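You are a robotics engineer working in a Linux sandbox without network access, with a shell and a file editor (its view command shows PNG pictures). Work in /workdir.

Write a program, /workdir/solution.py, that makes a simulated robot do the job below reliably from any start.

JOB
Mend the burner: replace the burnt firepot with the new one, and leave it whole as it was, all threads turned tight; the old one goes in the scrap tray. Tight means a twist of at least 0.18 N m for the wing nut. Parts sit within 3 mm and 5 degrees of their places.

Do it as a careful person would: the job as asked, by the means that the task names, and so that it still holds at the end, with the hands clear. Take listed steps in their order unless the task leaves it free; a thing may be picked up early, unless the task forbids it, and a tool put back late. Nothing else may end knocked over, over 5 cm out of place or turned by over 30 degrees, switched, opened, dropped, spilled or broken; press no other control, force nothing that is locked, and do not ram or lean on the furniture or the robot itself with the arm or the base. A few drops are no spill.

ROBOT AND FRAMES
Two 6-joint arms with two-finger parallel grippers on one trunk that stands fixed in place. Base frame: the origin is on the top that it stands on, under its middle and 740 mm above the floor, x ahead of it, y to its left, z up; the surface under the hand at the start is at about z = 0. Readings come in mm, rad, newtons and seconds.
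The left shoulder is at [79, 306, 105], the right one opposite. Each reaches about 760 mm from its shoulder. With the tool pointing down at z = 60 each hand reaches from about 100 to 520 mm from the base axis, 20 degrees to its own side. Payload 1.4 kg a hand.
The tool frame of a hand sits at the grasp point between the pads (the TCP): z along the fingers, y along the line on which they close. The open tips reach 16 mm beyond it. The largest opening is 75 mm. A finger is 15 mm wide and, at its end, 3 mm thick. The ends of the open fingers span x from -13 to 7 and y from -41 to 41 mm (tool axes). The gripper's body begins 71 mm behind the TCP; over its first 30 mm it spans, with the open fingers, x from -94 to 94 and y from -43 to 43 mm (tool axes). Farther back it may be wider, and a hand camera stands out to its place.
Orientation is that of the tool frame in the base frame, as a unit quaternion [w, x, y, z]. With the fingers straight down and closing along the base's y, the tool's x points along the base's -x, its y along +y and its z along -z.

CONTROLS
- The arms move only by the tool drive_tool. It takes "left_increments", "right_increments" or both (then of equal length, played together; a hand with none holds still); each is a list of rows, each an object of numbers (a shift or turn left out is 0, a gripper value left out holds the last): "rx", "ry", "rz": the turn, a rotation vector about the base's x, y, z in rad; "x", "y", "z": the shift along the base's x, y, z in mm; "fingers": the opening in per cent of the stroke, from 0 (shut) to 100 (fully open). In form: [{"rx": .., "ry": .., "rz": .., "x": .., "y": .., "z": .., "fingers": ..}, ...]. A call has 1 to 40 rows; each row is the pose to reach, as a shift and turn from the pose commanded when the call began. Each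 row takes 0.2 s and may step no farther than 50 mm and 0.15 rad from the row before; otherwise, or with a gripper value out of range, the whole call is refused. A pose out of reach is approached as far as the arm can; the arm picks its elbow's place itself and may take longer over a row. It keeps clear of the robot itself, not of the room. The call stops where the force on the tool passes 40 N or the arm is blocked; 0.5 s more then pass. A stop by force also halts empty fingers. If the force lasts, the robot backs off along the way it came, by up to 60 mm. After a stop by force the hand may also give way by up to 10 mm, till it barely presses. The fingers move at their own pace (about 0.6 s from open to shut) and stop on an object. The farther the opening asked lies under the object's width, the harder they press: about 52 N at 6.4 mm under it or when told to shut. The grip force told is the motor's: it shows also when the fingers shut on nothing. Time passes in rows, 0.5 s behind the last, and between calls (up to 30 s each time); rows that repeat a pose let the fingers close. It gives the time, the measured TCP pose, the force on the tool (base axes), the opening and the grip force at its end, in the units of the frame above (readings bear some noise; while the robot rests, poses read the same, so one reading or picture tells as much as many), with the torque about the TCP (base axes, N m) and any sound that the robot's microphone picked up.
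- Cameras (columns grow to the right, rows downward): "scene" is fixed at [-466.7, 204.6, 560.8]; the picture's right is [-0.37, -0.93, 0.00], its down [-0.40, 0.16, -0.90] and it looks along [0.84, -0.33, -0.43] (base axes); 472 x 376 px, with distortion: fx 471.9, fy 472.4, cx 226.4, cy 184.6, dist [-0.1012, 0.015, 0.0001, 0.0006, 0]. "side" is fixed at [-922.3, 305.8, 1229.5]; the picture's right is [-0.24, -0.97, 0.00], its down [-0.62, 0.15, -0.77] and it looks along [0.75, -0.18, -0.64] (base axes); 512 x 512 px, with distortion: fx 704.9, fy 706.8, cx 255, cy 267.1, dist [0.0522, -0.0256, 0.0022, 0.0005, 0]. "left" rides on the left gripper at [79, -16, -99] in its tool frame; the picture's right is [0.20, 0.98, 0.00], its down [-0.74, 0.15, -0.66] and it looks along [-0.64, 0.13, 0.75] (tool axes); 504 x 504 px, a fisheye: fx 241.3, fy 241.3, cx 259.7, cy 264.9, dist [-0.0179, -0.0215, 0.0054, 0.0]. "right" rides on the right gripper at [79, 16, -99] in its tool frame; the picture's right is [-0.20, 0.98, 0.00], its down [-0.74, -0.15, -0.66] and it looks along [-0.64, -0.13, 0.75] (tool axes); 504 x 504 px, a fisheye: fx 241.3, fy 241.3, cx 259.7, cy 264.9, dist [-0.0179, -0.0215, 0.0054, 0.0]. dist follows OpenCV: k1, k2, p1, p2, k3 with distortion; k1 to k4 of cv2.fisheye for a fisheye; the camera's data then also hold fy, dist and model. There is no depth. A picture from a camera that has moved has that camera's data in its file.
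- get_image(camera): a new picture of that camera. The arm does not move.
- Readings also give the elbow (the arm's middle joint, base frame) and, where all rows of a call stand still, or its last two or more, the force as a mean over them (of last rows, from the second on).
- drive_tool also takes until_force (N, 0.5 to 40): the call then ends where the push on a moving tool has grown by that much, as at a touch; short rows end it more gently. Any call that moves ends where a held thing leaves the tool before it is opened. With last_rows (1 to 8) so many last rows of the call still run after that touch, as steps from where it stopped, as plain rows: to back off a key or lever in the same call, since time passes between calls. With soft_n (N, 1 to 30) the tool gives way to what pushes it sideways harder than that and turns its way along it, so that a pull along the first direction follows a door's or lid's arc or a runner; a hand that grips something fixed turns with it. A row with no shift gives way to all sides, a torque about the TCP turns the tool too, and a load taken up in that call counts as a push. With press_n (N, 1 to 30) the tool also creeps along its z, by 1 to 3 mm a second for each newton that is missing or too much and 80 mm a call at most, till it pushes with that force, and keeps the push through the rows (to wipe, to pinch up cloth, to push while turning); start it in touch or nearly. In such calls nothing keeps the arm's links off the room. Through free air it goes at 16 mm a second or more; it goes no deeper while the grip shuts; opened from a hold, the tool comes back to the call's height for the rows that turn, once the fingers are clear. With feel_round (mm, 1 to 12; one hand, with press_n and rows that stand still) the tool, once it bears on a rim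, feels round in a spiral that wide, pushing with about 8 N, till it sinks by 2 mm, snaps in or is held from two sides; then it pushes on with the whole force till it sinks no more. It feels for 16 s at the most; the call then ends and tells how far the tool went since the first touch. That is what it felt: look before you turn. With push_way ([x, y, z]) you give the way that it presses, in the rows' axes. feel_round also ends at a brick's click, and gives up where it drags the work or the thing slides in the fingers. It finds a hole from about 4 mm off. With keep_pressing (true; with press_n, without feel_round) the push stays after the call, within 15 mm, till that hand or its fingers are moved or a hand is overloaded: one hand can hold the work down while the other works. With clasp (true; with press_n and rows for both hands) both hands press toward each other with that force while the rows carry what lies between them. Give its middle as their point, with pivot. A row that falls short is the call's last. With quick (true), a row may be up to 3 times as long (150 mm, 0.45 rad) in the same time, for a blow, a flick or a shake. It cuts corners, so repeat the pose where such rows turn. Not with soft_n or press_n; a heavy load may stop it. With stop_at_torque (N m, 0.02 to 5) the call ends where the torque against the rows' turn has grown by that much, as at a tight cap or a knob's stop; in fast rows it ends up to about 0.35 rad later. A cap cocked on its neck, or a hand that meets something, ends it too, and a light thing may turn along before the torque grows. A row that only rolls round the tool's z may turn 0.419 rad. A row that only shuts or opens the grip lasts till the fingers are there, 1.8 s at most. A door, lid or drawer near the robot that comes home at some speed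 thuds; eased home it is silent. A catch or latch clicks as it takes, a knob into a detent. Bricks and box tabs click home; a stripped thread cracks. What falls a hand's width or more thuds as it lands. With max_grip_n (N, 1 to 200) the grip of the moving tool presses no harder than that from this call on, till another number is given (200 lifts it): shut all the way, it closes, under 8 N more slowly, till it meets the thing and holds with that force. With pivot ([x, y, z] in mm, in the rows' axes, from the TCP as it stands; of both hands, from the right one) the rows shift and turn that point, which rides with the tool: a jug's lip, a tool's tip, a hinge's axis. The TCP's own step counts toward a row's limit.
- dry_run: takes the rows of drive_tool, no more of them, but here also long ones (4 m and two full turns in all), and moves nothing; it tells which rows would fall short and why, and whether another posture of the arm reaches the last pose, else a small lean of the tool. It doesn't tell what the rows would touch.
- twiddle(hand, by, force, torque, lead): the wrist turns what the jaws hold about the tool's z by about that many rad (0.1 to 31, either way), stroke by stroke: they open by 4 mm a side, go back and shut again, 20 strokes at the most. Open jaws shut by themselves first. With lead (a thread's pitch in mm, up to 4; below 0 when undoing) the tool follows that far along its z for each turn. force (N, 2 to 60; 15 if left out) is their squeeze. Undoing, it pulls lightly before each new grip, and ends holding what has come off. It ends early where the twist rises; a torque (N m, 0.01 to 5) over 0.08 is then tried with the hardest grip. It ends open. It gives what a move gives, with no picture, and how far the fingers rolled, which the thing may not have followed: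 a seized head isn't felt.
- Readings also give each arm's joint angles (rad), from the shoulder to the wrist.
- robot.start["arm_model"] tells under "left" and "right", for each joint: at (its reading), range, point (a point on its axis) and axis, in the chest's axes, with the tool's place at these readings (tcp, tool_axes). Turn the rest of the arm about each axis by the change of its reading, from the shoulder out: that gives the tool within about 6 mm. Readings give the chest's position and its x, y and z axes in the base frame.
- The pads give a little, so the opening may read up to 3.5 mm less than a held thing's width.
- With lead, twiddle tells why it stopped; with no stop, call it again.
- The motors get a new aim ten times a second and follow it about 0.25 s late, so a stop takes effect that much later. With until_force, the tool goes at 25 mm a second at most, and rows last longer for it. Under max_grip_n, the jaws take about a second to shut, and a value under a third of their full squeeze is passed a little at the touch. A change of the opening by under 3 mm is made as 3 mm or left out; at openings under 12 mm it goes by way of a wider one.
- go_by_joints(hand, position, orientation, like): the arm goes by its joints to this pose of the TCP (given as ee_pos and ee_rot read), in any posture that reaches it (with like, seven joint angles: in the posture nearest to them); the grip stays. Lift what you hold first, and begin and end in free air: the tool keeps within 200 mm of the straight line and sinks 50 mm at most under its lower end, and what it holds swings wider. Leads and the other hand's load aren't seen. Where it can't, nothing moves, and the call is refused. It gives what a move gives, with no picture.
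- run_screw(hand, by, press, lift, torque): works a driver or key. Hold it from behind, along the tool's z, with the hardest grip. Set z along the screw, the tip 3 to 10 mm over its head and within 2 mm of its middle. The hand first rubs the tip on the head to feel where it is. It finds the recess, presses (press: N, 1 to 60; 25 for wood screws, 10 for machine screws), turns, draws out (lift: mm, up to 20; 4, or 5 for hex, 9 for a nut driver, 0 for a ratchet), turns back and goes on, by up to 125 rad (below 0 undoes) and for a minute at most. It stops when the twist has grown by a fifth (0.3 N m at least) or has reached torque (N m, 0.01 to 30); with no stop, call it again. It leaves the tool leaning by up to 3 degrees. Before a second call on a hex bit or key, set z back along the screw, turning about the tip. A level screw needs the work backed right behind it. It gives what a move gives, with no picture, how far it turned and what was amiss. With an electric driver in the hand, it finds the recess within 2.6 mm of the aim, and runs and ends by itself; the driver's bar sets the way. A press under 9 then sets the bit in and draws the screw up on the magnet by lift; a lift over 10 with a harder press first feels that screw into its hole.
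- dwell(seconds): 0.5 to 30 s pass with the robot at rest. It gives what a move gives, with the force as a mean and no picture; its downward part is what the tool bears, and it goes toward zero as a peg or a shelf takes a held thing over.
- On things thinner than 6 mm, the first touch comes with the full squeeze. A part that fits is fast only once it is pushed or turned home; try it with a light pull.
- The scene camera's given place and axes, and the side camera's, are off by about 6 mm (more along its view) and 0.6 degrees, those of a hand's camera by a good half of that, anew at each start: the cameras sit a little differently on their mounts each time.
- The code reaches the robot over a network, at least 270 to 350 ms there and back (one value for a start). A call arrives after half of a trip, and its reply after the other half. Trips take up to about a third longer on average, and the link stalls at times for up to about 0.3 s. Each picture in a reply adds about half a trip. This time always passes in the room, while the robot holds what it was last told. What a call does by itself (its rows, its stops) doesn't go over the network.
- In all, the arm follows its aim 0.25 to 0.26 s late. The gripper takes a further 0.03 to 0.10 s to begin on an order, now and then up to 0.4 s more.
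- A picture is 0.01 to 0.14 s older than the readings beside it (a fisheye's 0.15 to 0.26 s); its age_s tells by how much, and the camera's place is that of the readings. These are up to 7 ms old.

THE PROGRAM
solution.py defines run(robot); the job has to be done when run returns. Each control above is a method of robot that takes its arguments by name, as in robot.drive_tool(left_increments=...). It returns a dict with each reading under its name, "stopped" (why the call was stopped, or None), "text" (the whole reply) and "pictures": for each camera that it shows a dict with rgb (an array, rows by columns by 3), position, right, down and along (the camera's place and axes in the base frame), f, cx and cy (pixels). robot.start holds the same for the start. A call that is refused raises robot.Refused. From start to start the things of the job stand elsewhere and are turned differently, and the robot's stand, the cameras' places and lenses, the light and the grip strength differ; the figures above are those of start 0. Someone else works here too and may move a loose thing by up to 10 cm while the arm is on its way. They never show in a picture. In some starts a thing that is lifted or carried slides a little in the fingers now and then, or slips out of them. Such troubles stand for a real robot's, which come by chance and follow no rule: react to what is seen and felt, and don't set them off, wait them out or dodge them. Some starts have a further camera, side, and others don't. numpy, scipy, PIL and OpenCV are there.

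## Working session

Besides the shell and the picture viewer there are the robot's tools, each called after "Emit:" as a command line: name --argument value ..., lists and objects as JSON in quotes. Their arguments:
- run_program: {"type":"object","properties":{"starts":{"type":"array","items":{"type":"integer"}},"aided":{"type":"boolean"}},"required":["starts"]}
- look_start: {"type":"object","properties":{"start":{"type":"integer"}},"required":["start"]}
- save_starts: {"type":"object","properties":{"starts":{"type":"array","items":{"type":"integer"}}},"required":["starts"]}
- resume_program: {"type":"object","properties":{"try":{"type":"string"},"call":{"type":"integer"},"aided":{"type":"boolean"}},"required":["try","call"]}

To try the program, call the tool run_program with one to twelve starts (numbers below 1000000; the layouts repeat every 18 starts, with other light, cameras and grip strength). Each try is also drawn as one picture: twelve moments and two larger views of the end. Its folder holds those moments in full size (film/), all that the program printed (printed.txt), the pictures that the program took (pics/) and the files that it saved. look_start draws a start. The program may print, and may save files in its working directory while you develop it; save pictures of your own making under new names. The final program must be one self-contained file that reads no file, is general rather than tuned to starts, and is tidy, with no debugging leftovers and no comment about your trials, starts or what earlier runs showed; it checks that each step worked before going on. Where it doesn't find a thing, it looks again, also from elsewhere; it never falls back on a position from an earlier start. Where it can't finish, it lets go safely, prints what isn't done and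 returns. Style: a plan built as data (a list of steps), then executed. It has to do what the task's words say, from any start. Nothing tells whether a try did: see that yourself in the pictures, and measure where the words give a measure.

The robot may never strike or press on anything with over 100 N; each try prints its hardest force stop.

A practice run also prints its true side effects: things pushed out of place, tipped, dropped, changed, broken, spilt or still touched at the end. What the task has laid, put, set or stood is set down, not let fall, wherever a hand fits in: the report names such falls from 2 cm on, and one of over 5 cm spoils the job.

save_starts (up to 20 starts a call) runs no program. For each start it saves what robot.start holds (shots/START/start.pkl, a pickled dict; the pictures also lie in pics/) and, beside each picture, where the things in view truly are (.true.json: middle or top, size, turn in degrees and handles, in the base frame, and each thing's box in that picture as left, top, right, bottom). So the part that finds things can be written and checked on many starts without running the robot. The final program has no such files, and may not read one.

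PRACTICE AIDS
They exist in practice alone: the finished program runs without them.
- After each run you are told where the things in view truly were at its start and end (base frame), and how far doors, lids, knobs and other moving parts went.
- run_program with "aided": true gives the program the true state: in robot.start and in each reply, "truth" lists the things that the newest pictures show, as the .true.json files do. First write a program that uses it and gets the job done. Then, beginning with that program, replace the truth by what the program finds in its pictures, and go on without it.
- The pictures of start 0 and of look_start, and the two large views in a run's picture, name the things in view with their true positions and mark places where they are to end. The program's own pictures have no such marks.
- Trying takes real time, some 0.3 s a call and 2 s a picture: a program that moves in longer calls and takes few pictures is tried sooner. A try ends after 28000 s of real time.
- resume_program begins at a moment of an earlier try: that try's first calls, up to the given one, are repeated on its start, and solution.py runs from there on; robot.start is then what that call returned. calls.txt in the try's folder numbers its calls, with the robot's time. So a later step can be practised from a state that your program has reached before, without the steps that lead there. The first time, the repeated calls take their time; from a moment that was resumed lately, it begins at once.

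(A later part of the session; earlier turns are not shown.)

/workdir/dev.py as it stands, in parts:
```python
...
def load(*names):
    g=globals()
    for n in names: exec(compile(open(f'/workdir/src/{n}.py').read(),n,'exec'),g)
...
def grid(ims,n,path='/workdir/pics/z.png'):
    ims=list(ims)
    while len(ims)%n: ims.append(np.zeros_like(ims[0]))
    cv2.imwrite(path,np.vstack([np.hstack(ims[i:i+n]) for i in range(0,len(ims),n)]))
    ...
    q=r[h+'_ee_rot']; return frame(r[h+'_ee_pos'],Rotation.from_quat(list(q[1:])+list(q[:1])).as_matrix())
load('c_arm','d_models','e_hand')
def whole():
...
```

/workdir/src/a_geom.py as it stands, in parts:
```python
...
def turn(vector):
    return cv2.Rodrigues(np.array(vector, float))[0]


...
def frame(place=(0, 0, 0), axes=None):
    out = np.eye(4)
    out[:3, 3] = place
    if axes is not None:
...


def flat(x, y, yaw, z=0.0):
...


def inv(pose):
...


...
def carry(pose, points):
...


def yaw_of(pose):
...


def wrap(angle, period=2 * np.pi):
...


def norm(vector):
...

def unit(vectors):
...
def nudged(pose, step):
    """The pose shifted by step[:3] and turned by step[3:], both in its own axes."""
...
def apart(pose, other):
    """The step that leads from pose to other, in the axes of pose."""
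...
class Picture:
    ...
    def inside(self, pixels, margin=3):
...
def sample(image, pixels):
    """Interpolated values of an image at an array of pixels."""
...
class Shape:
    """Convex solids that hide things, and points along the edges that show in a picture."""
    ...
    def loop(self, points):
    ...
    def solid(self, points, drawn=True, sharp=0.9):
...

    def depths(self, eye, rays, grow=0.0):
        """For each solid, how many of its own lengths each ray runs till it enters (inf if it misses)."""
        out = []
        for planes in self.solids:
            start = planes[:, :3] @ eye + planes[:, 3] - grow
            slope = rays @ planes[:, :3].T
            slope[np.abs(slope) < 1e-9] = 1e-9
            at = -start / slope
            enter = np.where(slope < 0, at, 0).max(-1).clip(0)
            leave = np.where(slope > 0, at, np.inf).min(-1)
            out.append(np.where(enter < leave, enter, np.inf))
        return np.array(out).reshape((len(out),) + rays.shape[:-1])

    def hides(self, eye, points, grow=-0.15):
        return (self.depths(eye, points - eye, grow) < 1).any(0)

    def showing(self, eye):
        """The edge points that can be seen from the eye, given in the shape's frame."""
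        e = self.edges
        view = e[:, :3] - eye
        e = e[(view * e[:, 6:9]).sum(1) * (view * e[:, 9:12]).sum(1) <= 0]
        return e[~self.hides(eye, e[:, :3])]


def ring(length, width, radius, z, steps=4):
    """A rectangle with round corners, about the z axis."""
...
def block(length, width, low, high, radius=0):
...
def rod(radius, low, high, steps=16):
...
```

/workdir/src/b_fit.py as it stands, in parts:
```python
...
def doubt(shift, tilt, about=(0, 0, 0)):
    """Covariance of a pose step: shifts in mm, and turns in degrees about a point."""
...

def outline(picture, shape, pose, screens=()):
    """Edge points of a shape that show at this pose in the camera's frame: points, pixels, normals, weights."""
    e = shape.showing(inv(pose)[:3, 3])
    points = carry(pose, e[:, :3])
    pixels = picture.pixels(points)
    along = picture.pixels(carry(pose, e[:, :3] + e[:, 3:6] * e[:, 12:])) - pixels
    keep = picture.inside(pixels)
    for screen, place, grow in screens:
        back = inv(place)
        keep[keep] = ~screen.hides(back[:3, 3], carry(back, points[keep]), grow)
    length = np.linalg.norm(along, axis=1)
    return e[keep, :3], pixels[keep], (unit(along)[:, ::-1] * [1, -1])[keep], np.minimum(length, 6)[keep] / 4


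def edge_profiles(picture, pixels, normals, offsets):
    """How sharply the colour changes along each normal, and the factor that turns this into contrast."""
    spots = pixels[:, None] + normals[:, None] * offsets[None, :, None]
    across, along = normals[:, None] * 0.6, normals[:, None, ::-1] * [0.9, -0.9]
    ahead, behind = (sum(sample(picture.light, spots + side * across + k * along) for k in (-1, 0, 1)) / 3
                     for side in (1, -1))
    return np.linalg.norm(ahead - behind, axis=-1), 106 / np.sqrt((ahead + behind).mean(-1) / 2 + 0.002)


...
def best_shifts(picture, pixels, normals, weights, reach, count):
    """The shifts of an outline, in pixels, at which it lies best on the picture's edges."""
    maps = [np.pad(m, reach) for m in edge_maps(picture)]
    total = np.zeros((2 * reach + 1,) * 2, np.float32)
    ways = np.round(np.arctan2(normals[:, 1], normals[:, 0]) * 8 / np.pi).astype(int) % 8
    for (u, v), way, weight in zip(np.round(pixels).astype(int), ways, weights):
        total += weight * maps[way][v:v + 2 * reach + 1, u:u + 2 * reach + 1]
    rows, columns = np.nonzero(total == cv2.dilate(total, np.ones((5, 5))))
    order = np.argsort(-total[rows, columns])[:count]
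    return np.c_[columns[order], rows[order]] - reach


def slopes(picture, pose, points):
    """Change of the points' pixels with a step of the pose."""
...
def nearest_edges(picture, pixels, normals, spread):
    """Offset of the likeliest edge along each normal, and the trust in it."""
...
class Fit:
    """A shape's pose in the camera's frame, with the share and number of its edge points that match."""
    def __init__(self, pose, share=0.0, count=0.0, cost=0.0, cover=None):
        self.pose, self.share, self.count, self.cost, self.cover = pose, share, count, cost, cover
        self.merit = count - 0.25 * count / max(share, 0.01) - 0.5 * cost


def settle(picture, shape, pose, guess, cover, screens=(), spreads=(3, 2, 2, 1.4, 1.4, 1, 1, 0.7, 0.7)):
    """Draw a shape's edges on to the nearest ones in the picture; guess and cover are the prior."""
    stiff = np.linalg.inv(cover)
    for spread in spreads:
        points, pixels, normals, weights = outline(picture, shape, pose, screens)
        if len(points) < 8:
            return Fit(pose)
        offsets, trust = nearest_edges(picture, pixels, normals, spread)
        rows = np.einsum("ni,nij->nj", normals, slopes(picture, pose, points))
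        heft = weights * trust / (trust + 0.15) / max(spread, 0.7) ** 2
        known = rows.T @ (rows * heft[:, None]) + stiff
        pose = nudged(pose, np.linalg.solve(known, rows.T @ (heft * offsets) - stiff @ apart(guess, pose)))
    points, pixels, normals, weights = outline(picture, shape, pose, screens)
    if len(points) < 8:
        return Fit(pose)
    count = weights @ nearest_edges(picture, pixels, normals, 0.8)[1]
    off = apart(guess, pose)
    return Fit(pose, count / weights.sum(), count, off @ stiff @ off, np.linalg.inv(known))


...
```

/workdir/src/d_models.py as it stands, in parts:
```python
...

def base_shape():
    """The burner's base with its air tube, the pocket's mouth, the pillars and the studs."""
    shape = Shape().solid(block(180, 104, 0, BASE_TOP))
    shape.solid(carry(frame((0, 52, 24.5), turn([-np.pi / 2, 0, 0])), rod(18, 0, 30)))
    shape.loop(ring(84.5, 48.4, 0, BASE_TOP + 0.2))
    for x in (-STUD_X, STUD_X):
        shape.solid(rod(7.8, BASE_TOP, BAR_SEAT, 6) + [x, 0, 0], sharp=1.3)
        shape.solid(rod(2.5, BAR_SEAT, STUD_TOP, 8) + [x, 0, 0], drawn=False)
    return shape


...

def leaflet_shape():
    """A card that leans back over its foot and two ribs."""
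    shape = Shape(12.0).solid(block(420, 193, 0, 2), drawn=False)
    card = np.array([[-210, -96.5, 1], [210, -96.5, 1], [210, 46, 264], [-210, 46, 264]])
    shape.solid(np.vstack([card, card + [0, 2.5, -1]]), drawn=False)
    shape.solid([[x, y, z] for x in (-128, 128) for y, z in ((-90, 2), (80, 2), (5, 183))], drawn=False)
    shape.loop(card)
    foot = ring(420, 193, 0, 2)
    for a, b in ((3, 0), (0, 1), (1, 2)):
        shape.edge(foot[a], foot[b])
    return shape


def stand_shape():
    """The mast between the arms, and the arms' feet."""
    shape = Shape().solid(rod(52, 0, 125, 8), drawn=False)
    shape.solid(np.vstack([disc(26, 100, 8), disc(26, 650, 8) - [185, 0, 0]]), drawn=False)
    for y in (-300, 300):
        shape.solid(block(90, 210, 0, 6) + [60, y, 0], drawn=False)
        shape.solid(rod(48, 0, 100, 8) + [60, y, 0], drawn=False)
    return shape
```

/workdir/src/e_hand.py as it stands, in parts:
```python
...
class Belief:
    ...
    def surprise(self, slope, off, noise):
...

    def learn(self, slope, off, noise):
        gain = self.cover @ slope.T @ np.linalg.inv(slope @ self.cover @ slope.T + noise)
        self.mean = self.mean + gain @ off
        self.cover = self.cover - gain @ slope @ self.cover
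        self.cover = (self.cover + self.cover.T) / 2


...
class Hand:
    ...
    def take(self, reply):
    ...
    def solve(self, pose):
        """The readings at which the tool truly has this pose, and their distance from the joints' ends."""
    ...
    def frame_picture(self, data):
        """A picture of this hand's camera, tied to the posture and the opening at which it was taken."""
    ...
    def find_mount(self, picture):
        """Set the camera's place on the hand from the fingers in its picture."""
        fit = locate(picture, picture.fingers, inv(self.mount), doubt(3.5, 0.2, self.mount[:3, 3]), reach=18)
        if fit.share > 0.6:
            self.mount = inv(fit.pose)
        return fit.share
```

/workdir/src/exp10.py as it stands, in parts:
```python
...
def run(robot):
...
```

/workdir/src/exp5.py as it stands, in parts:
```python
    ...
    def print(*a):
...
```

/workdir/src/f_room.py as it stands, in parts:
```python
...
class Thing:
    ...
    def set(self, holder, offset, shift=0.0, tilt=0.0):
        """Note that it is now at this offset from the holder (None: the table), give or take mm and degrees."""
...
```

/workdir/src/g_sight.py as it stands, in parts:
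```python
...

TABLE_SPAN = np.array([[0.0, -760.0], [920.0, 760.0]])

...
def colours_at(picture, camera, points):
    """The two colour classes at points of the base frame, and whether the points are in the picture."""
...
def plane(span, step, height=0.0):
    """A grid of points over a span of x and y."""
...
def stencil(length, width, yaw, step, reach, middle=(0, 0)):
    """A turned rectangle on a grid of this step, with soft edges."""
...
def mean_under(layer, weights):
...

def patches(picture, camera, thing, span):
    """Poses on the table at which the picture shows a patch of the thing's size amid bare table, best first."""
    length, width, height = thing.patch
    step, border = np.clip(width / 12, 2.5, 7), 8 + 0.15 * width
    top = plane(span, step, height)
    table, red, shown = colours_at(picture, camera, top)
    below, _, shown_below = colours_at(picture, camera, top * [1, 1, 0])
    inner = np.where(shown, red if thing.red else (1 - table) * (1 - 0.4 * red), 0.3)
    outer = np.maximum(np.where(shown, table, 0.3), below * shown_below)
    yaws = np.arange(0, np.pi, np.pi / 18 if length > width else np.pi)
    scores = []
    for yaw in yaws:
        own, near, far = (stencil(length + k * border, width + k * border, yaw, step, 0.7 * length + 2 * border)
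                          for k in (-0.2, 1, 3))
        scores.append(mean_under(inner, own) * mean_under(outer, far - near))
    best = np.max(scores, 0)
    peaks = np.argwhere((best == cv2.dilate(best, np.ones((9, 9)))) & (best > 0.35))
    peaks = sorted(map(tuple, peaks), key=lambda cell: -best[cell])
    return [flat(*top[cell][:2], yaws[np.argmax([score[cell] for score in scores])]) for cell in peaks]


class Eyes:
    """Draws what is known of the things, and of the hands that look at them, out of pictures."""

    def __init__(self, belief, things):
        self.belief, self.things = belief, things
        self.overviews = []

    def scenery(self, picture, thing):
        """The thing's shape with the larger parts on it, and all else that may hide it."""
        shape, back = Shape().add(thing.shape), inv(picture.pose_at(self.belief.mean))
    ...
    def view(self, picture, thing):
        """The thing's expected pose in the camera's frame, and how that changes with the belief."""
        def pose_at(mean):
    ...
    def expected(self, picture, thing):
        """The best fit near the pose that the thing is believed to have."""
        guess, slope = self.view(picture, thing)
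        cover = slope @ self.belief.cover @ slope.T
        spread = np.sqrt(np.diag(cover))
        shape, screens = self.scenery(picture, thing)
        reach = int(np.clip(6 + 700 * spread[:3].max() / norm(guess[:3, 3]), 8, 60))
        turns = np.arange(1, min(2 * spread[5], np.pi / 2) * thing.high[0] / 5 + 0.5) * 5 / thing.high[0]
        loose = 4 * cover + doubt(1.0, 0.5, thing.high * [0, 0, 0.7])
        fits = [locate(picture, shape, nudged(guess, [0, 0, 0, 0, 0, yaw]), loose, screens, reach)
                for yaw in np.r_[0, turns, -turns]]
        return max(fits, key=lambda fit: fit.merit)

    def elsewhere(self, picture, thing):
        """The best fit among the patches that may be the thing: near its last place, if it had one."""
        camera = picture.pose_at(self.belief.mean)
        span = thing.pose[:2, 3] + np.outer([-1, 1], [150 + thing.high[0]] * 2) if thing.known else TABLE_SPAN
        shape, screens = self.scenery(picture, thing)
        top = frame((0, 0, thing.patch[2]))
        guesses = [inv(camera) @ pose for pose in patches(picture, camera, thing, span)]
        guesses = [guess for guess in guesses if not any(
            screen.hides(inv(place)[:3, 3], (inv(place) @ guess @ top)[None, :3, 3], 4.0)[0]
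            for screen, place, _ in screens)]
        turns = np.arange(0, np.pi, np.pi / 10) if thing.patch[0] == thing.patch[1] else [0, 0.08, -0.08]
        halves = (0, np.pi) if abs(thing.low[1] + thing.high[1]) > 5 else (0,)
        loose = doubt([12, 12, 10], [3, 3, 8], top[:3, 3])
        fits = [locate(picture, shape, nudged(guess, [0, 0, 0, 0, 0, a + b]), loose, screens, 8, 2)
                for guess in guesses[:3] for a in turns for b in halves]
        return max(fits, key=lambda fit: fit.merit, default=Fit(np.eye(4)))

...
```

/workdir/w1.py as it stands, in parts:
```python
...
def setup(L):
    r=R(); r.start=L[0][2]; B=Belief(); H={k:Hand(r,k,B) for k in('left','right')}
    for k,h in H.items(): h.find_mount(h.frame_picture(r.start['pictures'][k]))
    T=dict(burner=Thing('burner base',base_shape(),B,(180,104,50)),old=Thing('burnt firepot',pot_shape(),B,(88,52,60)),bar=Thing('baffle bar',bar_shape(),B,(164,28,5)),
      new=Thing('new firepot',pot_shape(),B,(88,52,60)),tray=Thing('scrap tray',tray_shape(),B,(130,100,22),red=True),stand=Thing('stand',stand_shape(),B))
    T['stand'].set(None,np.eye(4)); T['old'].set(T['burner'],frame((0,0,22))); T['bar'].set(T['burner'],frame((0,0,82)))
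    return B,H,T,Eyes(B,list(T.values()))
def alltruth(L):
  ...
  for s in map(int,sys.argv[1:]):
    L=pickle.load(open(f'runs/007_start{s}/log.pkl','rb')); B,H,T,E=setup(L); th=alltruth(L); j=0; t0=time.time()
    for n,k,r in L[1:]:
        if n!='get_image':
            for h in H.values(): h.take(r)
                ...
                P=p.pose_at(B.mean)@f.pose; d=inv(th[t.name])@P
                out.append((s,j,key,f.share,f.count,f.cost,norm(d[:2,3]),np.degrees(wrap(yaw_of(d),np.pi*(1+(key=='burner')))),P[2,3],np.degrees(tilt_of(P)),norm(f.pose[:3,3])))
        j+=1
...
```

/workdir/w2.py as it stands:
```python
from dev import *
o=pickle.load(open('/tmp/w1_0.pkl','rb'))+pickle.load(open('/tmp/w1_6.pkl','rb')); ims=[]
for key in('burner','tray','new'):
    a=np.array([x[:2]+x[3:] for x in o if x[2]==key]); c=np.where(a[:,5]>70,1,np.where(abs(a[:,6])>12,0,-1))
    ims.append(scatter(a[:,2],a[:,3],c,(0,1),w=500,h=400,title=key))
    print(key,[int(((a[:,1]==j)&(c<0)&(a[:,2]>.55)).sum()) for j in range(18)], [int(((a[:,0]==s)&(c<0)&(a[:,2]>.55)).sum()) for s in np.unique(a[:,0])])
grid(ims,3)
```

View /workdir/pics/z.png

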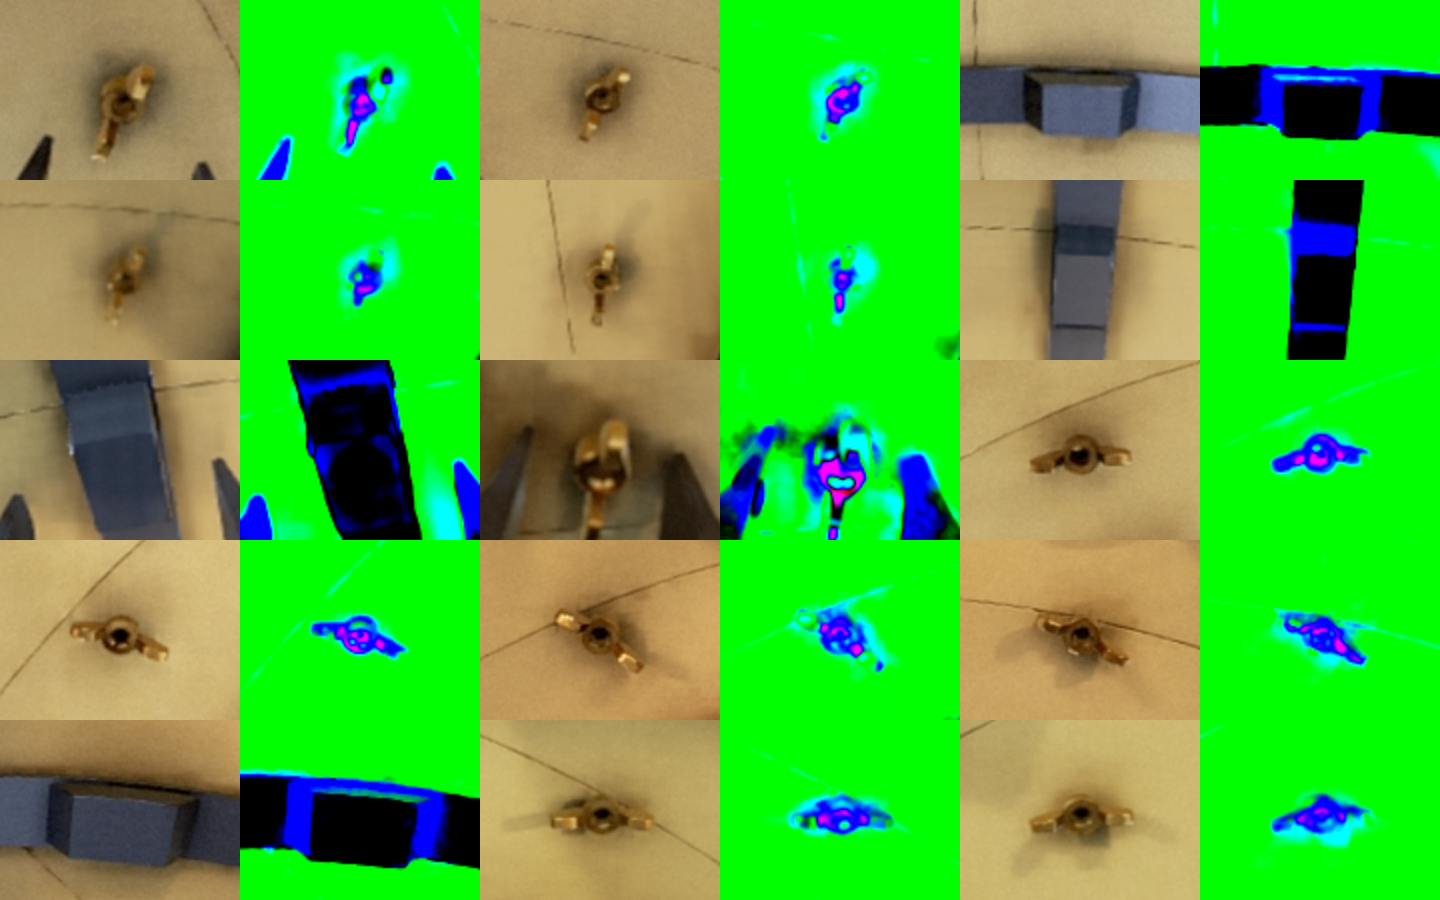

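```bash
cd /workdir && sed -i "s/^load('c_arm','d_models','e_hand')/load('c_arm','d_models','e_hand','f_room','g_sight')/" dev.py && sed -i "/^load('f_room'/d" w1.py && export OMP_NUM_THREADS=1 OPENBLAS_NUM_THREADS=1; cd /workdir; python w1.py 0 1 2 3 4 5 & python w1.py 6 7 8 10 11 13; wait; python w2.py
```

```text
Still running in the background as job /tmp/bash_jobs.1000/b5c94858b7d5 (pid 4182).
```

```bash
cat /tmp/bash_jobs.1000/b5c94858b7d5/std*; top -bn1 | head -12
```

```text
top - 11:47:05 up  4:05,  0 users,  load average: 2.00, 1.78, 1.01
Tasks: 83 total, 3 running, 80 sleep, 0 d-sleep, 0 stopped, 0 zombie
%Cpu(s):100.0 us,  0.0 sy,  0.0 ni,  0.0 id,  0.0 wa,  0.0 hi,  0.0 si,  0.0 st 
MiB Mem :   3984.7 total,   3266.3 free,    529.0 used,    414.0 buff/cache     
MiB Swap:      0.0 total,      0.0 free,      0.0 used.   3455.8 avail Mem 

  PID USER      PR  NI    VIRT    RES    SHR S  %CPU  %MEM     TIME+ COMMAND
 4186 agent     20   0  466312 155776  57584 R  97.1   3.8   9:27.78 python3.13
 4187 agent     20   0  471776 160732  57116 R  97.1   3.9   9:30.08 python3.13
    1 root      10 -10   65656  13416  10072 S   0.0   0.3   0:59.44 process_a+
    2 root      20   0       0      0      0 S   0.0   0.0   0:00.00 kthreadd
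    3 root      20   0       0      0      0 S   0.0   0.0   0:00.00 pool_work+
```

```bash
cat /tmp/bash_jobs.1000/b5c94858b7d5/std*
```

```text
6 137.07648229599
7 138.3321623802185
8 137.47265005111694
10 123.59290528297424
11 83.19206714630127
13 78.69111180305481
0 134.56622004508972
1 137.393709897995
2 136.88628315925598
3 128.86289596557617
4 92.10083079338074
5 82.97718954086304
burner [1, 3, 7, 5, 11, 4, 1, 0, 1, 0, 1, 11, 8, 9, 5, 1, 0, 0] [6, 9, 6, 7, 2, 8, 7, 4, 5, 4, 6, 4]
tray [4, 10, 10, 8, 8, 2, 0, 0, 4, 11, 9, 7, 10, 11, 10, 5, 4, 11] [11, 11, 7, 11, 13, 11, 12, 9, 8, 11, 12, 8]
new [0, 6, 6, 0, 10, 4, 1, 0, 0, 4, 4, 9, 2, 9, 8, 3, 1, 4] [5, 4, 9, 5, 5, 4, 9, 5, 5, 4, 7, 9]
```

View /workdir/pics/z.png

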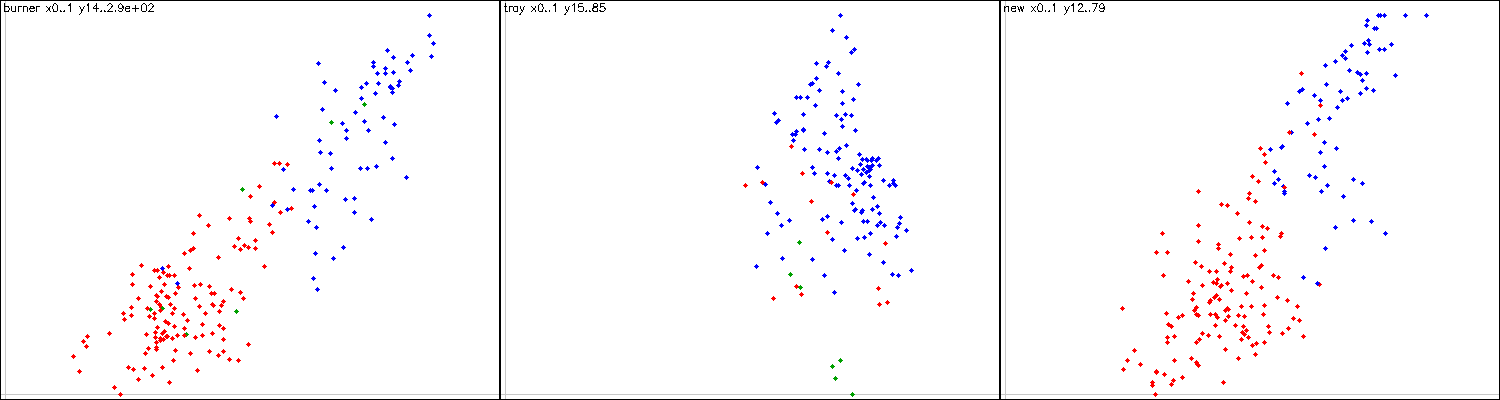

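```bash
cd /workdir && export OMP_NUM_THREADS=1 OPENBLAS_NUM_THREADS=1 && cat > w3.py <<'E'
from w1 import *
import dev,inspect
src=open('src/g_sight.py').read(); a=src.index('def patches'); b=src.index('class Eyes')
exec(src[a:b].replace('return [flat(*top[cell][:2], yaws[np.argmax([score[cell] for score in scores])]) for','return [(best[cell],top[cell][:2]) for'),dev.__dict__)
out=[];t0=time.time()
for s in (0,1,2,3,4,5,6,7,8,10,11,13):
    L=pickle.load(open(f'runs/007_start{s}/log.pkl','rb')); B,H,T,E=setup(L); th=alltruth(L); j=0
    for n,k,r in L[1:]:
        if n!='get_image':
            for h in H.values(): h.take(r)
            continue
        h=H[k['camera']]; p=h.frame_picture(r['pictures'][k['camera']])
        if j%9 in(1,2,4,5):
          for key in('burner','tray','new'):
            for sc,xy in dev.patches(p,p.pose_at(B.mean),T[key],TABLE_SPAN)[:4]:
                near=min(th,key=lambda k:norm(th[k][:2,3]-xy)-200*(k=='leaflet')-50*(k=='burner base')); d=norm(th[T[key].name][:2,3]-xy)
                out.append((key,sc,d,s,j,near,xy))
        j+=1
print(time.time()-t0)
for key in('burner','tray','new'):
    a=np.array([x[1:3] for x in out if x[0]==key])
    print(key,'true',np.histogram(a[a[:,1]<60,0],np.arange(.35,1.01,.05))[0],'false',np.histogram(a[a[:,1]>=60,0],np.arange(.35,1.01,.05))[0])
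    print([(round(float(x[1]),2),int(x[2]),x[3],x[4],x[5][:6],*map(int,x[6])) for x in sorted(out,key=lambda x:-x[1]) if x[0]==key and x[2]>=60][:14])
E
python w3.py; cat > w4.py <<'E'
from w1 import *
import cProfile,pstats
L=pickle.load(open(f'runs/007_start0/log.pkl','rb')); B,H,T,E=setup(L); j=0
for n,k,r in L[1:]:
    if n!='get_image':
        for h in H.values(): h.take(r)
        continue
    if j==4: break
    j+=1
h=H[k['camera']]; p=h.frame_picture(r['pictures'][k['camera']])
cProfile.run("f=E.elsewhere(p,T['burner'])",'/tmp/prof'); print(f.share,f.count)
pstats.Stats('/tmp/prof').sort_stats('tottime').print_stats(9)
E
python w4.py | cut -c1-140
```

```text
57.133482694625854
burner true [ 0  0  0  0  1  5  6  5  5 15 19 10  0] false [  0   8  16  36  58 100  56  24  17   3   0   0   0]
[(0.81, 718, 3, 14, 'scrap ', 798, -564), (0.81, 781, 7, 14, 'scrap ', 756, -501), (0.8, 73, 8, 2, 'burner', 245, 10), (0.79, 764, 0, 1, 'scrap ', 490, -641), (0.78, 577, 2, 1, 'new fi', 476, -613), (0.78, 598, 3, 1, 'scrap ', 511, -606), (0.78, 457, 2, 2, 'new fi', 329, -522), (0.78, 609, 8, 10, 'leafle', 798, 185), (0.77, 509, 3, 1, 'leafle', 798, -151), (0.77, 331, 1, 10, 'white ', 406, 500), (0.76, 596, 0, 2, 'scrap ', 336, -508), (0.76, 341, 1, 10, 'white ', 476, 500), (0.76, 400, 10, 11, 'leafle', 637, 199), (0.76, 803, 7, 14, 'scrap ', 693, -578)]
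tray true [ 1  0  0  0  1  0  4  2  2  7 28 23  0] false [0 0 0 0 0 0 1 0 1 3 6 0 0]
[(0.88, 63, 13, 13, 'scrap ', 623, -326), (0.87, 69, 2, 2, 'scrap ', 798, -319), (0.86, 62, 13, 10, 'scrap ', 623, -333), (0.86, 68, 2, 4, 'scrap ', 805, -305), (0.85, 61, 7, 4, 'scrap ', 462, -235), (0.85, 75, 10, 2, 'scrap ', 518, 45), (0.84, 60, 10, 4, 'scrap ', 504, 24), (0.82, 71, 7, 2, 'scrap ', 483, -207), (0.82, 60, 7, 1, 'scrap ', 469, -228), (0.8, 67, 8, 2, 'scrap ', 448, 45), (0.66, 70, 8, 1, 'scrap ', 420, 31)]
new true [ 0  0  0  0  0  0  0  0  1  2  1  5 48] false [  0   0   2   5   7   7  10  12  14  58  26  35 111]
[(1.0, 488, 0, 1, 'scrap ', 502, -582), (1.0, 565, 1, 10, 'leafle', 342, 496), (1.0, 569, 1, 10, 'leafle', 342, 501), (1.0, 566, 1, 10, 'leafle', 346, 496), (1.0, 570, 1, 10, 'leafle', 346, 501), (1.0, 706, 1, 11, 'white ', 450, 613), (1.0, 711, 1, 11, 'white ', 450, 618), (1.0, 715, 1, 11, 'white ', 450, 622), (1.0, 704, 1, 11, 'white ', 454, 609), (1.0, 377, 3, 1, 'scrap ', 502, -556), (1.0, 380, 3, 1, 'scrap ', 506, -556), (1.0, 376, 3, 1, 'scrap ', 506, -551), (1.0, 386, 3, 1, 'scrap ', 511, -560), (1.0, 465, 4, 1, 'burner', 246, -391)]
0.7819374663113201 265.8156952103051
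Tue Dec 29 11:50:37 2026    /tmp/prof

         372393 function calls in 4.787 seconds

   Ordered by: internal time
   List reduced from 243 to 9 due to restriction <9>

   ncalls  tottime  percall  cumtime  percall filename:lineno(function)
    22791    1.528    0.000    1.528    0.000 {method 'reduce' of 'numpy.ufunc' objects}
     1092    0.835    0.001    2.084    0.002 a_geom:202(depths)
     2720    0.442    0.000    0.852    0.000 b_fit:30(<genexpr>)
     2042    0.334    0.000    0.334    0.000 {remap}
     2986    0.208    0.000    0.314    0.000 a_geom:105(pixels)
      340    0.121    0.000    1.256    0.004 b_fit:26(edge_profiles)
      340    0.112    0.000    1.406    0.004 b_fit:68(nearest_edges)
       18    0.089    0.005    0.247    0.014 b_fit:48(best_shifts)
       36    0.078    0.002    0.078    0.002 {filter2D}
```

```bash
cd /workdir && export OMP_NUM_THREADS=1 OPENBLAS_NUM_THREADS=1 && python - <<'E'
p='src/a_geom.py'; s=open(p).read()
a=s.index("    def depths(self"); b=s.index("    def showing(self")
s=s[:a]+'''    def hides(self, eye, points, grow=-0.15):
        """Which of the points lie in or behind the solids, grown by so many mm, as seen from the eye."""
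        rays = np.asarray(points - eye, np.float32).T
        hidden = np.zeros(len(points), bool)
        for planes in self.solids:
            start = (planes[:, :3] @ eye + planes[:, 3] - grow).astype(np.float32)
            slope = planes[:, :3].astype(np.float32) @ rays + np.float32(1e-12)
            at = -start[:, None] / slope
            hidden |= np.where(slope < 0, at, 0).max(0).clip(0) < np.where(slope > 0, at, 1).min(0).clip(None, 1)
        return hidden

'''+s[b:]
open(p,'w').write(s)

p='src/b_fit.py'; s=open(p).read()
a=s.index("def outline("); b=s.index("def edge_profiles")
s=s[:a]+'''def unhidden(points, screens):
    """Which points of the camera's frame no screen hides; a screen is a shape, its pose and a margin."""
    keep = np.ones(len(points), bool)
    for screen, place, grow in screens:
        back = inv(place)
        keep[keep] = ~screen.hides(back[:3, 3], carry(back, points[keep]), grow)
    return keep


def edges_in_view(picture, shape, pose, screens):
    """The edge points of a shape that show at this pose in the camera's frame."""
    edges = shape.showing(inv(pose)[:3, 3])
    edges = edges[picture.inside(picture.pixels(carry(pose, edges[:, :3])))]
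    return edges[unhidden(carry(pose, edges[:, :3]), screens)]


def outline(picture, edges, pose):
    """The pixels of edge points, the edges' normals there, and a weight for the length that each stands for."""
    pixels = picture.pixels(carry(pose, edges[:, :3]))
    along = picture.pixels(carry(pose, edges[:, :3] + edges[:, 3:6] * edges[:, 12:])) - pixels
    return pixels, unit(along)[:, ::-1] * [1, -1], np.minimum(np.linalg.norm(along, axis=1), 6) / 4


'''+s[b:]
s=s.replace('''    """The shifts of an outline, in pixels, at which it lies best on the picture's edges."""''','''    """The shifts of an outline, in pixels, at which it lies best on the picture's edges, each with its merit."""''')
s=s.replace('''    return np.c_[columns[order], rows[order]] - reach
''','''    return zip(np.c_[columns[order], rows[order]] - reach, total[rows, columns][order] - 0.12 * weights.sum())
''')
a=s.index("def settle(")
s=s[:a]+'''def settle(picture, shape, pose, guess, cover, screens=()):
    """Draw a shape's edges on to the nearest ones in the picture; guess and cover are the prior."""
    stiff = np.linalg.inv(cover)
    for spreads in ((3, 2, 2, 1.4), (1.4, 1, 1, 0.7, 0.7)):
        edges = edges_in_view(picture, shape, pose, screens)
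        if len(edges) < 8:
            return Fit(pose)
        for spread in spreads:
            pixels, normals, weights = outline(picture, edges, pose)
            offsets, trust = nearest_edges(picture, pixels, normals, spread)
            rows = np.einsum("ni,nij->nj", normals, slopes(picture, pose, edges[:, :3]))
            heft = weights * trust / (trust + 0.15) / spread ** 2
            known = rows.T @ (rows * heft[:, None]) + stiff
            pose = nudged(pose, np.linalg.solve(known, rows.T @ (heft * offsets) - stiff @ apart(guess, pose)))
    pixels, normals, weights = outline(picture, edges, pose)
    count = weights @ nearest_edges(picture, pixels, normals, 0.8)[1]
    off = apart(guess, pose)
    return Fit(pose, count / weights.sum(), count, off @ stiff @ off, np.linalg.inv(known))


def locate(picture, shape, guesses, cover, screens=(), reach=12, tries=3):
    """Fit a shape whose picture may lie up to reach pixels from where one of the guesses puts it."""
    starts = []
    for guess in guesses:
        edges = edges_in_view(picture, shape, guess, screens)
        if len(edges) < 8:
            continue
        rows = slopes(picture, guess, edges[:, :3]).reshape(-1, 6) * 2 / np.sqrt(len(edges))
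        gain = np.linalg.solve(rows.T @ rows + np.linalg.inv(cover), rows.T * 2 / np.sqrt(len(edges)))
        for shift, merit in best_shifts(picture, *outline(picture, edges, guess), reach, 2):
            starts.append((merit, nudged(guess, gain @ np.tile(shift, len(edges))), guess))
    starts.sort(key=lambda start: -start[0])
    fits = [settle(picture, shape, pose, guess, cover, screens) for _, pose, guess in starts[:tries]]
    return max(fits, key=lambda fit: fit.merit, default=Fit(np.eye(4)))
'''
open(p,'w').write(s)

p='src/e_hand.py'; s=open(p).read()
s=s.replace("locate(picture, picture.fingers, inv(self.mount), doubt","locate(picture, picture.fingers, [inv(self.mount)], doubt")
open(p,'w').write(s)

p='src/g_sight.py'; s=open(p).read()
a=s.index("def patches("); b=s.index("class Eyes")
s=s[:a]+'''def stands_out(picture, thing, pose, screens):
    """How well the thing's top shows at this pose in the camera's frame, with the table all round it."""
    length, width, height = thing.patch
    border = 8 + 0.15 * width
    top = plane(np.outer([-0.4, 0.4], [length, width]), width / 6, height).reshape(-1, 3)
    edge = Shape(border)
    for z in (0, height):
        edge.loop(ring(length + 2 * border, width + 2 * border, border, z, 1))
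    eye = inv(pose)[:3, 3]
    around = edge.edges[~thing.shape.hides(eye, 3 * edge.edges[:, :3] - 2 * eye, border / 2), :3]
    points = carry(pose, np.vstack([top, around]))
    table, red, shown = colours_at(picture, np.eye(4), points)
    right = np.r_[(red if thing.red else 1 - table)[:len(top)], table[len(top):]]
    right = np.where(shown & unhidden(points, screens), right, 0.5)
    return right[:len(top)].mean() * right[len(top):].sum() / max(len(around), 1)


def patches(picture, camera, thing, span):
    """Poses on the table at which the picture shows a patch of about the thing's size amid bare table."""
    length, width, height = thing.patch
    step, border = np.clip(width / 10, 2.5, 8), 8 + 0.15 * width
    top = plane(span, step, height)
    table, red, shown = colours_at(picture, camera, top)
    below, _, shown_below = colours_at(picture, camera, top * [1, 1, 0])
    inner = np.where(shown, red if thing.red else 1 - table, 0.4)
    outer = np.maximum(np.where(shown, table, 0.4), 0.7 * below * shown_below)
    yaws = np.arange(0, np.pi, np.pi / 18 if length > width else np.pi)
    scores = []
    for yaw in yaws:
        own, near, far = (stencil(length + k * border, width + k * border, yaw, step, 0.7 * length + 2 * border)
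                          for k in (-0.2, 0.6, 2.6))
        scores.append(mean_under(inner, own) * mean_under(outer, far - near))
    best = cv2.GaussianBlur(np.max(scores, 0), (0, 0), 1)
    peaks = np.argwhere((best == cv2.dilate(best, np.ones((9, 9)))) & (best > 0.4))
    peaks = sorted(map(tuple, peaks), key=lambda cell: -best[cell])[:30]
    return [flat(*top[cell][:2], yaws[np.argmax([score[cell] for score in scores])]) for cell in peaks]


'''+s[b:]
s=s.replace('''        fits = [locate(picture, shape, nudged(guess, [0, 0, 0, 0, 0, yaw]), loose, screens, reach)
                for yaw in np.r_[0, turns, -turns]]
        return max(fits, key=lambda fit: fit.merit)
''','''        guesses = [guess @ flat(0, 0, yaw) for yaw in np.r_[0, turns, -turns]]
        return locate(picture, shape, guesses, loose, screens, reach)
''')
a=s.index("        top = frame((0, 0, thing.patch[2]))"); b=s.index("    def learn(")
s=s[:a]+'''        poses = [inv(camera) @ pose for pose in patches(picture, camera, thing, span)]
        scores = [stands_out(picture, thing, pose, screens) for pose in poses]
        turns = np.arange(0, np.pi, np.pi / 10) if thing.patch[0] == thing.patch[1] else [0, 0.08, -0.08]
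        halves = (0, np.pi) if abs(thing.low[1] + thing.high[1]) > 5 else (0,)
        loose = doubt([12, 12, 10], [3, 3, 8], (0, 0, thing.patch[2]))
        fits = [locate(picture, shape, [poses[i] @ flat(0, 0, a + b) for a in turns for b in halves], loose, screens, 8)
                for i in np.argsort(scores)[::-1][:3] if scores[i] > 0.45]
        for fit in fits:
            fit.colour = stands_out(picture, thing, fit.pose, screens)
        return max(fits, key=lambda fit: fit.merit * fit.colour, default=Fit(np.eye(4)))

'''+s[b:]
open(p,'w').write(s)
E
sed -i 's/out.append((s,j,key,f.share,f.count,f.cost,/out.append((s,j,key,f.share,f.count,f.colour,/; s/for key in(.burner.,.tray.,.new.):/for key in("burner","tray","new")*(j%9 in(1,2,3,4,5)):/' w1.py
sed -i 's/    print(key/    ims.append(scatter(a[:,2],a[:,4],c,(0,1),(0,1),w=500,h=400,title=key+" colour"))\n    print(key/; s/grid(ims,3)/grid(ims[::2]+ims[1::2],3)/' w2.py
python w1.py 0 1 2 3 4 5 & python w1.py 6 7 8 10 11 13; wait; python w2.py
```

```text
6 19.00290274620056
7 18.14103651046753
8 18.834434747695923
10 18.83899211883545
11 17.86177396774292
13 19.27258062362671
0 18.894015550613403
1 19.074177026748657
2 18.81478524208069
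3 18.52787756919861
4 18.067829370498657
5 19.206343412399292
burner [0, 3, 8, 6, 10, 3, 0, 0, 0, 0, 2, 11, 8, 11, 5, 0, 0, 0] [5, 7, 7, 7, 2, 8, 8, 4, 4, 3, 6, 6]
tray [0, 10, 10, 8, 9, 3, 0, 0, 0, 0, 12, 7, 10, 11, 10, 0, 0, 0] [9, 9, 4, 7, 9, 7, 8, 7, 7, 7, 9, 7]
new [0, 8, 10, 9, 9, 4, 0, 0, 0, 0, 7, 11, 12, 9, 8, 0, 0, 0] [7, 7, 6, 7, 9, 5, 8, 7, 7, 6, 9, 9]
```

View /workdir/pics/z.png

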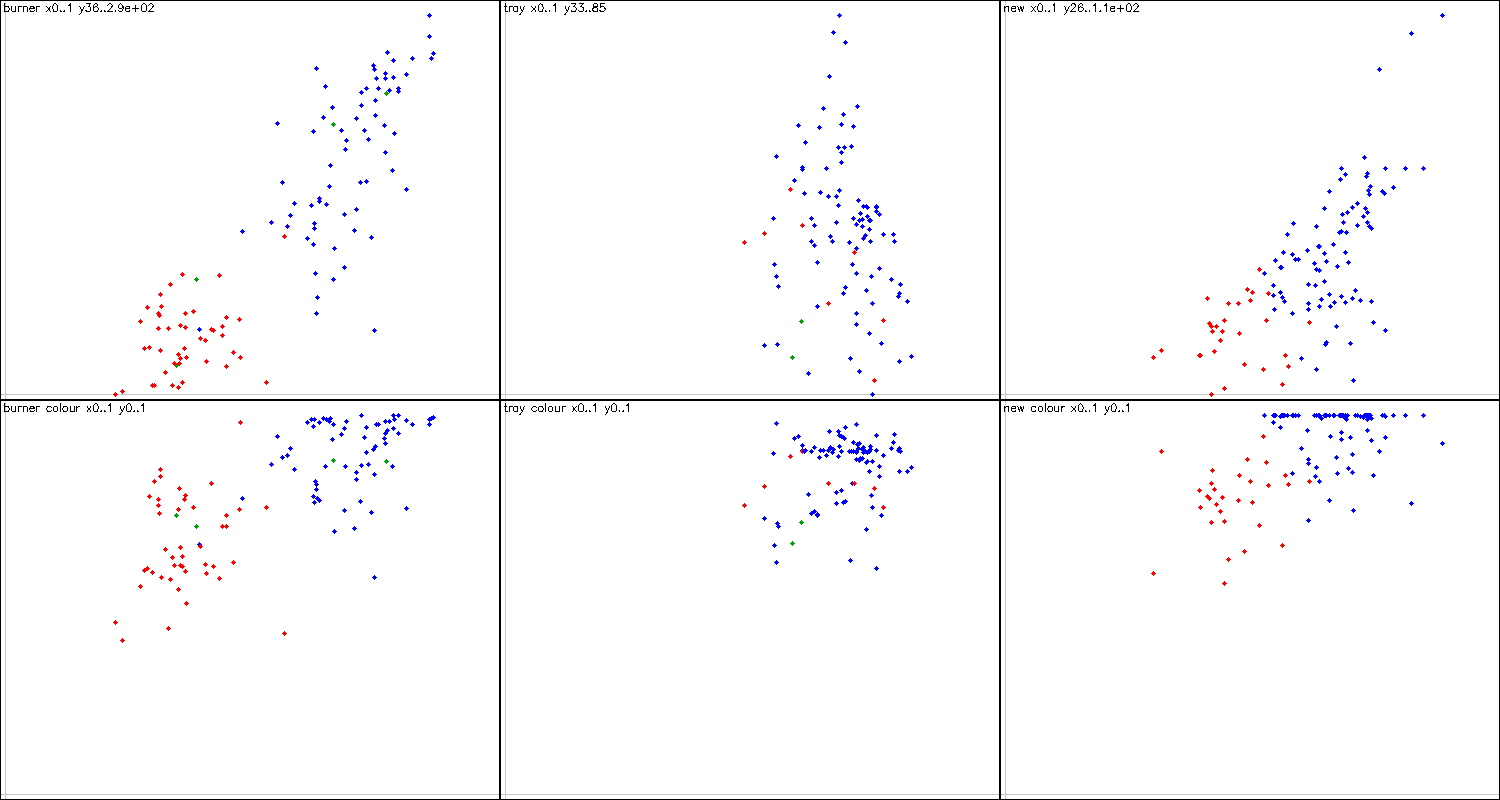

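```bash
cd /workdir && export OMP_NUM_THREADS=1 OPENBLAS_NUM_THREADS=1 && python - <<'E'
p='src/d_models.py'; s=open(p).read()
s=s.replace('''    """The burner's base with its air tube, the pocket's mouth, the pillars and the studs."""''','''    """The burner's base with the pocket's mouth, the pillars, the studs, and room for its air tube on either side."""''')
s=s.replace('''    shape.solid(carry(frame((0, 52, 24.5), turn([-np.pi / 2, 0, 0])), rod(18, 0, 30)))
''','''    shape.solid(block(36, 164, 6, 43), drawn=False)
''')
a=s.index("def leaflet_shape"); b=s.index("def stand_shape")
s=s[:a]+'''def leaflet_shape():
    """A card that leans back over its foot and two ribs."""
    shape = Shape().solid(block(*LEAFLET_FOOT, 0, 2), drawn=False)
    shape.solid([[x, y + back, z] for x in (-210, 210) for y, z in LEAFLET_CARD for back in (0, 3)], drawn=False)
    return shape.solid([[x, y, z] for x in (-128, 128) for y, z in ((-90, 2), (80, 2), (5, 183))], drawn=False)


'''+s[b:]
s=s.replace("\n\n\ndef base_shape","\nLEAFLET_FOOT, LEAFLET_CARD = (420.0, 193.0), np.array([[-96.5, 0.0], [46.0, 264.0]])\n\n\ndef base_shape")
open(p,'w').write(s)
p='src/b_fit.py'; s=open(p).read()
s=s.replace('''        self.merit = count''','''        self.colour = 1.0
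        self.merit = count''')
open(p,'w').write(s)
p='src/g_sight.py'; s=open(p).read()
s=s.replace('''        halves = (0, np.pi) if abs(thing.low[1] + thing.high[1]) > 5 else (0,)
''','').replace("[poses[i] @ flat(0, 0, a + b) for a in turns for b in halves]","[poses[i] @ flat(0, 0, yaw) for yaw in turns]")
s=s.replace("        self.overviews = []\n","        self.bare = None\n")
s=s.replace('''class Eyes:''','''def on_map(chart, points):
    """The values of a chart of the table at points of the base frame."""
    cells = (points[..., 1::-1] - TABLE_SPAN[0, ::-1]) / CELL
    return sample(np.pad(chart.astype(np.float32), 1), cells + 1)


def bare_table(views):
    """A chart of where some of the views, each a picture and its camera's pose, show the table itself."""
    cells = plane(TABLE_SPAN, CELL)
    seen = [colours_at(picture, camera, cells) for picture, camera in views]
    return np.max([cv2.morphologyEx(table * shown, cv2.MORPH_OPEN, np.ones((3, 3))) for table, _, shown in seen], 0)


def leaflet_pose(views, bare):
    """Where a leaflet best explains what is hidden of the table, and how well."""
    top = np.zeros(bare.shape, np.uint8)
    cv2.fillConvexPoly(top, cv2.convexHull(np.argwhere(bare > 0.5)[:, ::-1].astype(np.int32)), 1)
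    card = np.linspace(*LEAFLET_CARD, 11)[1::2]
    layers = np.zeros((len(card),) + bare.shape)
    for (picture, camera), (layer, (_, height)) in itertools.product(views, zip(layers, card)):
        eye, points = camera[:3, 3], plane(TABLE_SPAN, CELL, height)
        table, _, shown = colours_at(picture, camera, points)
        behind = on_map(top, eye + (points - eye) * eye[2] / max(eye[2] - height, 1))
        layer += shown * ((1 - table) * behind - 2 * table) / len(views)
    length, width = LEAFLET_FOOT
    yaws = np.arange(0, 2 * np.pi, np.pi / 72)
    scores = []
    for yaw in yaws:
        foot, wider = (stencil(length + more, width + more, yaw, CELL, 290) for more in (0, 50))
        scores.append(mean_under(bare, wider - foot) - 4 * mean_under(bare, foot) + 0.2 * sum(
            mean_under(layer, stencil(length, CELL, yaw, CELL, 240, (0, y))) for layer, (y, _) in zip(layers, card)))
    k, i, j = np.unravel_index(np.argmax(scores), np.shape(scores))
    return flat(*(TABLE_SPAN[0] + CELL * np.array([i, j])), yaws[k]), scores[k][i, j]


class Eyes:''')
s=s.replace("TABLE_SPAN = np.array([[0.0, -760.0], [920.0, 760.0]])","TABLE_SPAN, CELL = np.array([[0.0, -760.0], [920.0, 760.0]]), 8.0")
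a=s.index("    def learn(")
s=s[:a]+'''    def learn(self, picture, thing, fit, rough=0.0):
        guess, slope = self.view(picture, thing)
        noise = 4 * fit.cover + doubt(0.1, 0.05, thing.high * [0, 0, 0.7])
        noise += doubt(rough, 0.2 * rough, inv(fit.pose)[:3, 3])
        self.belief.learn(slope, apart(guess, fit.pose), noise)

    def adopt(self, picture, thing, fit, rough=0.0):
        """Take it that the thing stands on the table where this fit shows it."""
        pose = picture.pose_at(self.belief.mean) @ fit.pose
        thing.set(None, flat(*pose[:2, 3], yaw_of(pose)), (80, 80, 2.5), (0.3, 0.3, 20))
        self.learn(picture, thing, fit, rough)

    def discover(self, pictures, thing):
        """Search all these pictures for a thing; take the clearest sighting, then all that agree with it."""
        thing.found = False
        sightings = [(self.elsewhere(picture, thing), picture) for picture in pictures]
        sightings = sorted((s for s in sightings if s[0].share * s[0].colour > 0.52), key=lambda s: -s[0].merit)
        for fit, picture in sightings:
            if not thing.found:
                self.adopt(picture, thing, fit, 2.0)
                continue
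            guess, slope = self.view(picture, thing)
            fit.pose = min(fit.pose, fit.pose @ flat(0, 0, np.pi), key=lambda pose: norm(apart(guess, pose)[3:]))
            fit = settle(picture, *self.scenery(picture, thing)[:1], fit.pose, fit.pose, doubt(10, 4), self.scenery(picture, thing)[1])
            if fit.share > 0.5 and self.belief.surprise(slope, apart(guess, fit.pose), 4 * fit.cover + doubt(3, 1)) < 25:
                self.learn(picture, thing, fit, 2.0)
        return thing.found
'''
open(p,'w').write(s)
E
cat > w5.py <<'E'
from w1 import *
ims=[]
for s in map(int,sys.argv[1:]):
    L=pickle.load(open(f'runs/007_start{s}/log.pkl','rb')); B,H,T,E=setup(L); th=alltruth(L); j=0; t0=time.time(); pics=[]
    for n,k,r in L[1:]:
        if n!='get_image':
            for h in H.values(): h.take(r)
            continue
        if j%9 in(1,2,4,5): pics.append(H[k['camera']].frame_picture(r['pictures'][k['camera']]))
        j+=1
    for key in('burner','tray','new'): E.discover(pics,T[key])
    t1=time.time(); views=[(p,p.pose_at(B.mean)) for p in pics]; bare=bare_table(views); P,sc=leaflet_pose(views,bare)
    def err(P,Q,per): d=inv(Q)@P; return np.r_[d[:3,3],np.degrees(wrap(yaw_of(d),per))].round(0).astype(int)
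    print(s,round(t1-t0),round(time.time()-t1),*[err(T[k].pose,th[T[k].name],np.pi) for k in('burner','tray','new')],'leaf',err(P,th['leaflet'],2*np.pi),round(sc,2))
    im=cv2.resize(cv2.cvtColor((bare*255).astype(np.uint8),cv2.COLOR_GRAY2BGR),None,fx=2,fy=2)
    for Q,c in((P,(0,0,255)),(th['leaflet'],(0,255,0))): cv2.polylines(im,[((carry(Q,ring(420,193,0,0))[:,1::-1]-TABLE_SPAN[0,::-1])/CELL*2).astype(np.int32)],True,c)
    ims.append(im[::-1,::-1])
pickle.dump(ims,open(f'/tmp/w5_{sys.argv[1]}.pkl','wb'))
E
python w5.py 0 1 2 3 4 5 & python w5.py 6 7 8 10 11 13; wait; python -c "
from dev import *
grid(pickle.load(open('/tmp/w5_0.pkl','rb'))+pickle.load(open('/tmp/w5_6.pkl','rb')),4)"
```

```text
6 14 2 [-2  0  1  0] [4 3 0 1] [ 1  0 -1  1] leaf [ 2  6  0 -1] 1.51
7 15 3 [-1  9  2  0] [2 3 1 0] [10 -2 -2  0] leaf [11  6  0  0] 1.4
8 15 3 [ 9 -2  1 -3] [22 -4  0 -3] [18 19 -1 -3] leaf [22 -8  0 -4] 0.9
10 15 3 [ 6  7  0 -1] [ 0 -6  0  0] [ 2  8 -2 -1] leaf [ 3 18  0 -2] 0.87
11 15 3 [ 1 -2  1  0] [ 0 -7  0  0] [ 0  1 -3  1] leaf [5 4 0 1] 1.13
13 15 3 [ -4 -11   2  -2] [-15  17   1  -1] [-3 15 -2 -1] leaf [  0 -11   0  -1] 1.42
0 15 3 [-5  1  1  0] [0 7 0 0] [ 2  1 -2  0] leaf [-3  7  0  0] 1.57
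1 16 3 [0 0 1 0] [-1  4  0  0] [ 3 -1 -2  0] leaf [ 5  8  0 -2] 1.13
2 14 3 [-5 -1  1  1] [11  3  0  0] [ 2  2 -3  0] leaf [-10   8   0   1] 1.51
3 15 3 [-9 -8  2  0] [ 0 14  1  0] [10  6 -1  0] leaf [-16  -4   0   0] 1.52
4 14 3 [-8  5  2  1] [18  7  2  0] [-10   2  -3   0] leaf [-11  15   0   0] 1.25
5 15 3 [ 1 -5  1 -1] [-8  6  4  0] [-1 -2 -7 -2] leaf [ 7  2  0 -2] 1.43
```

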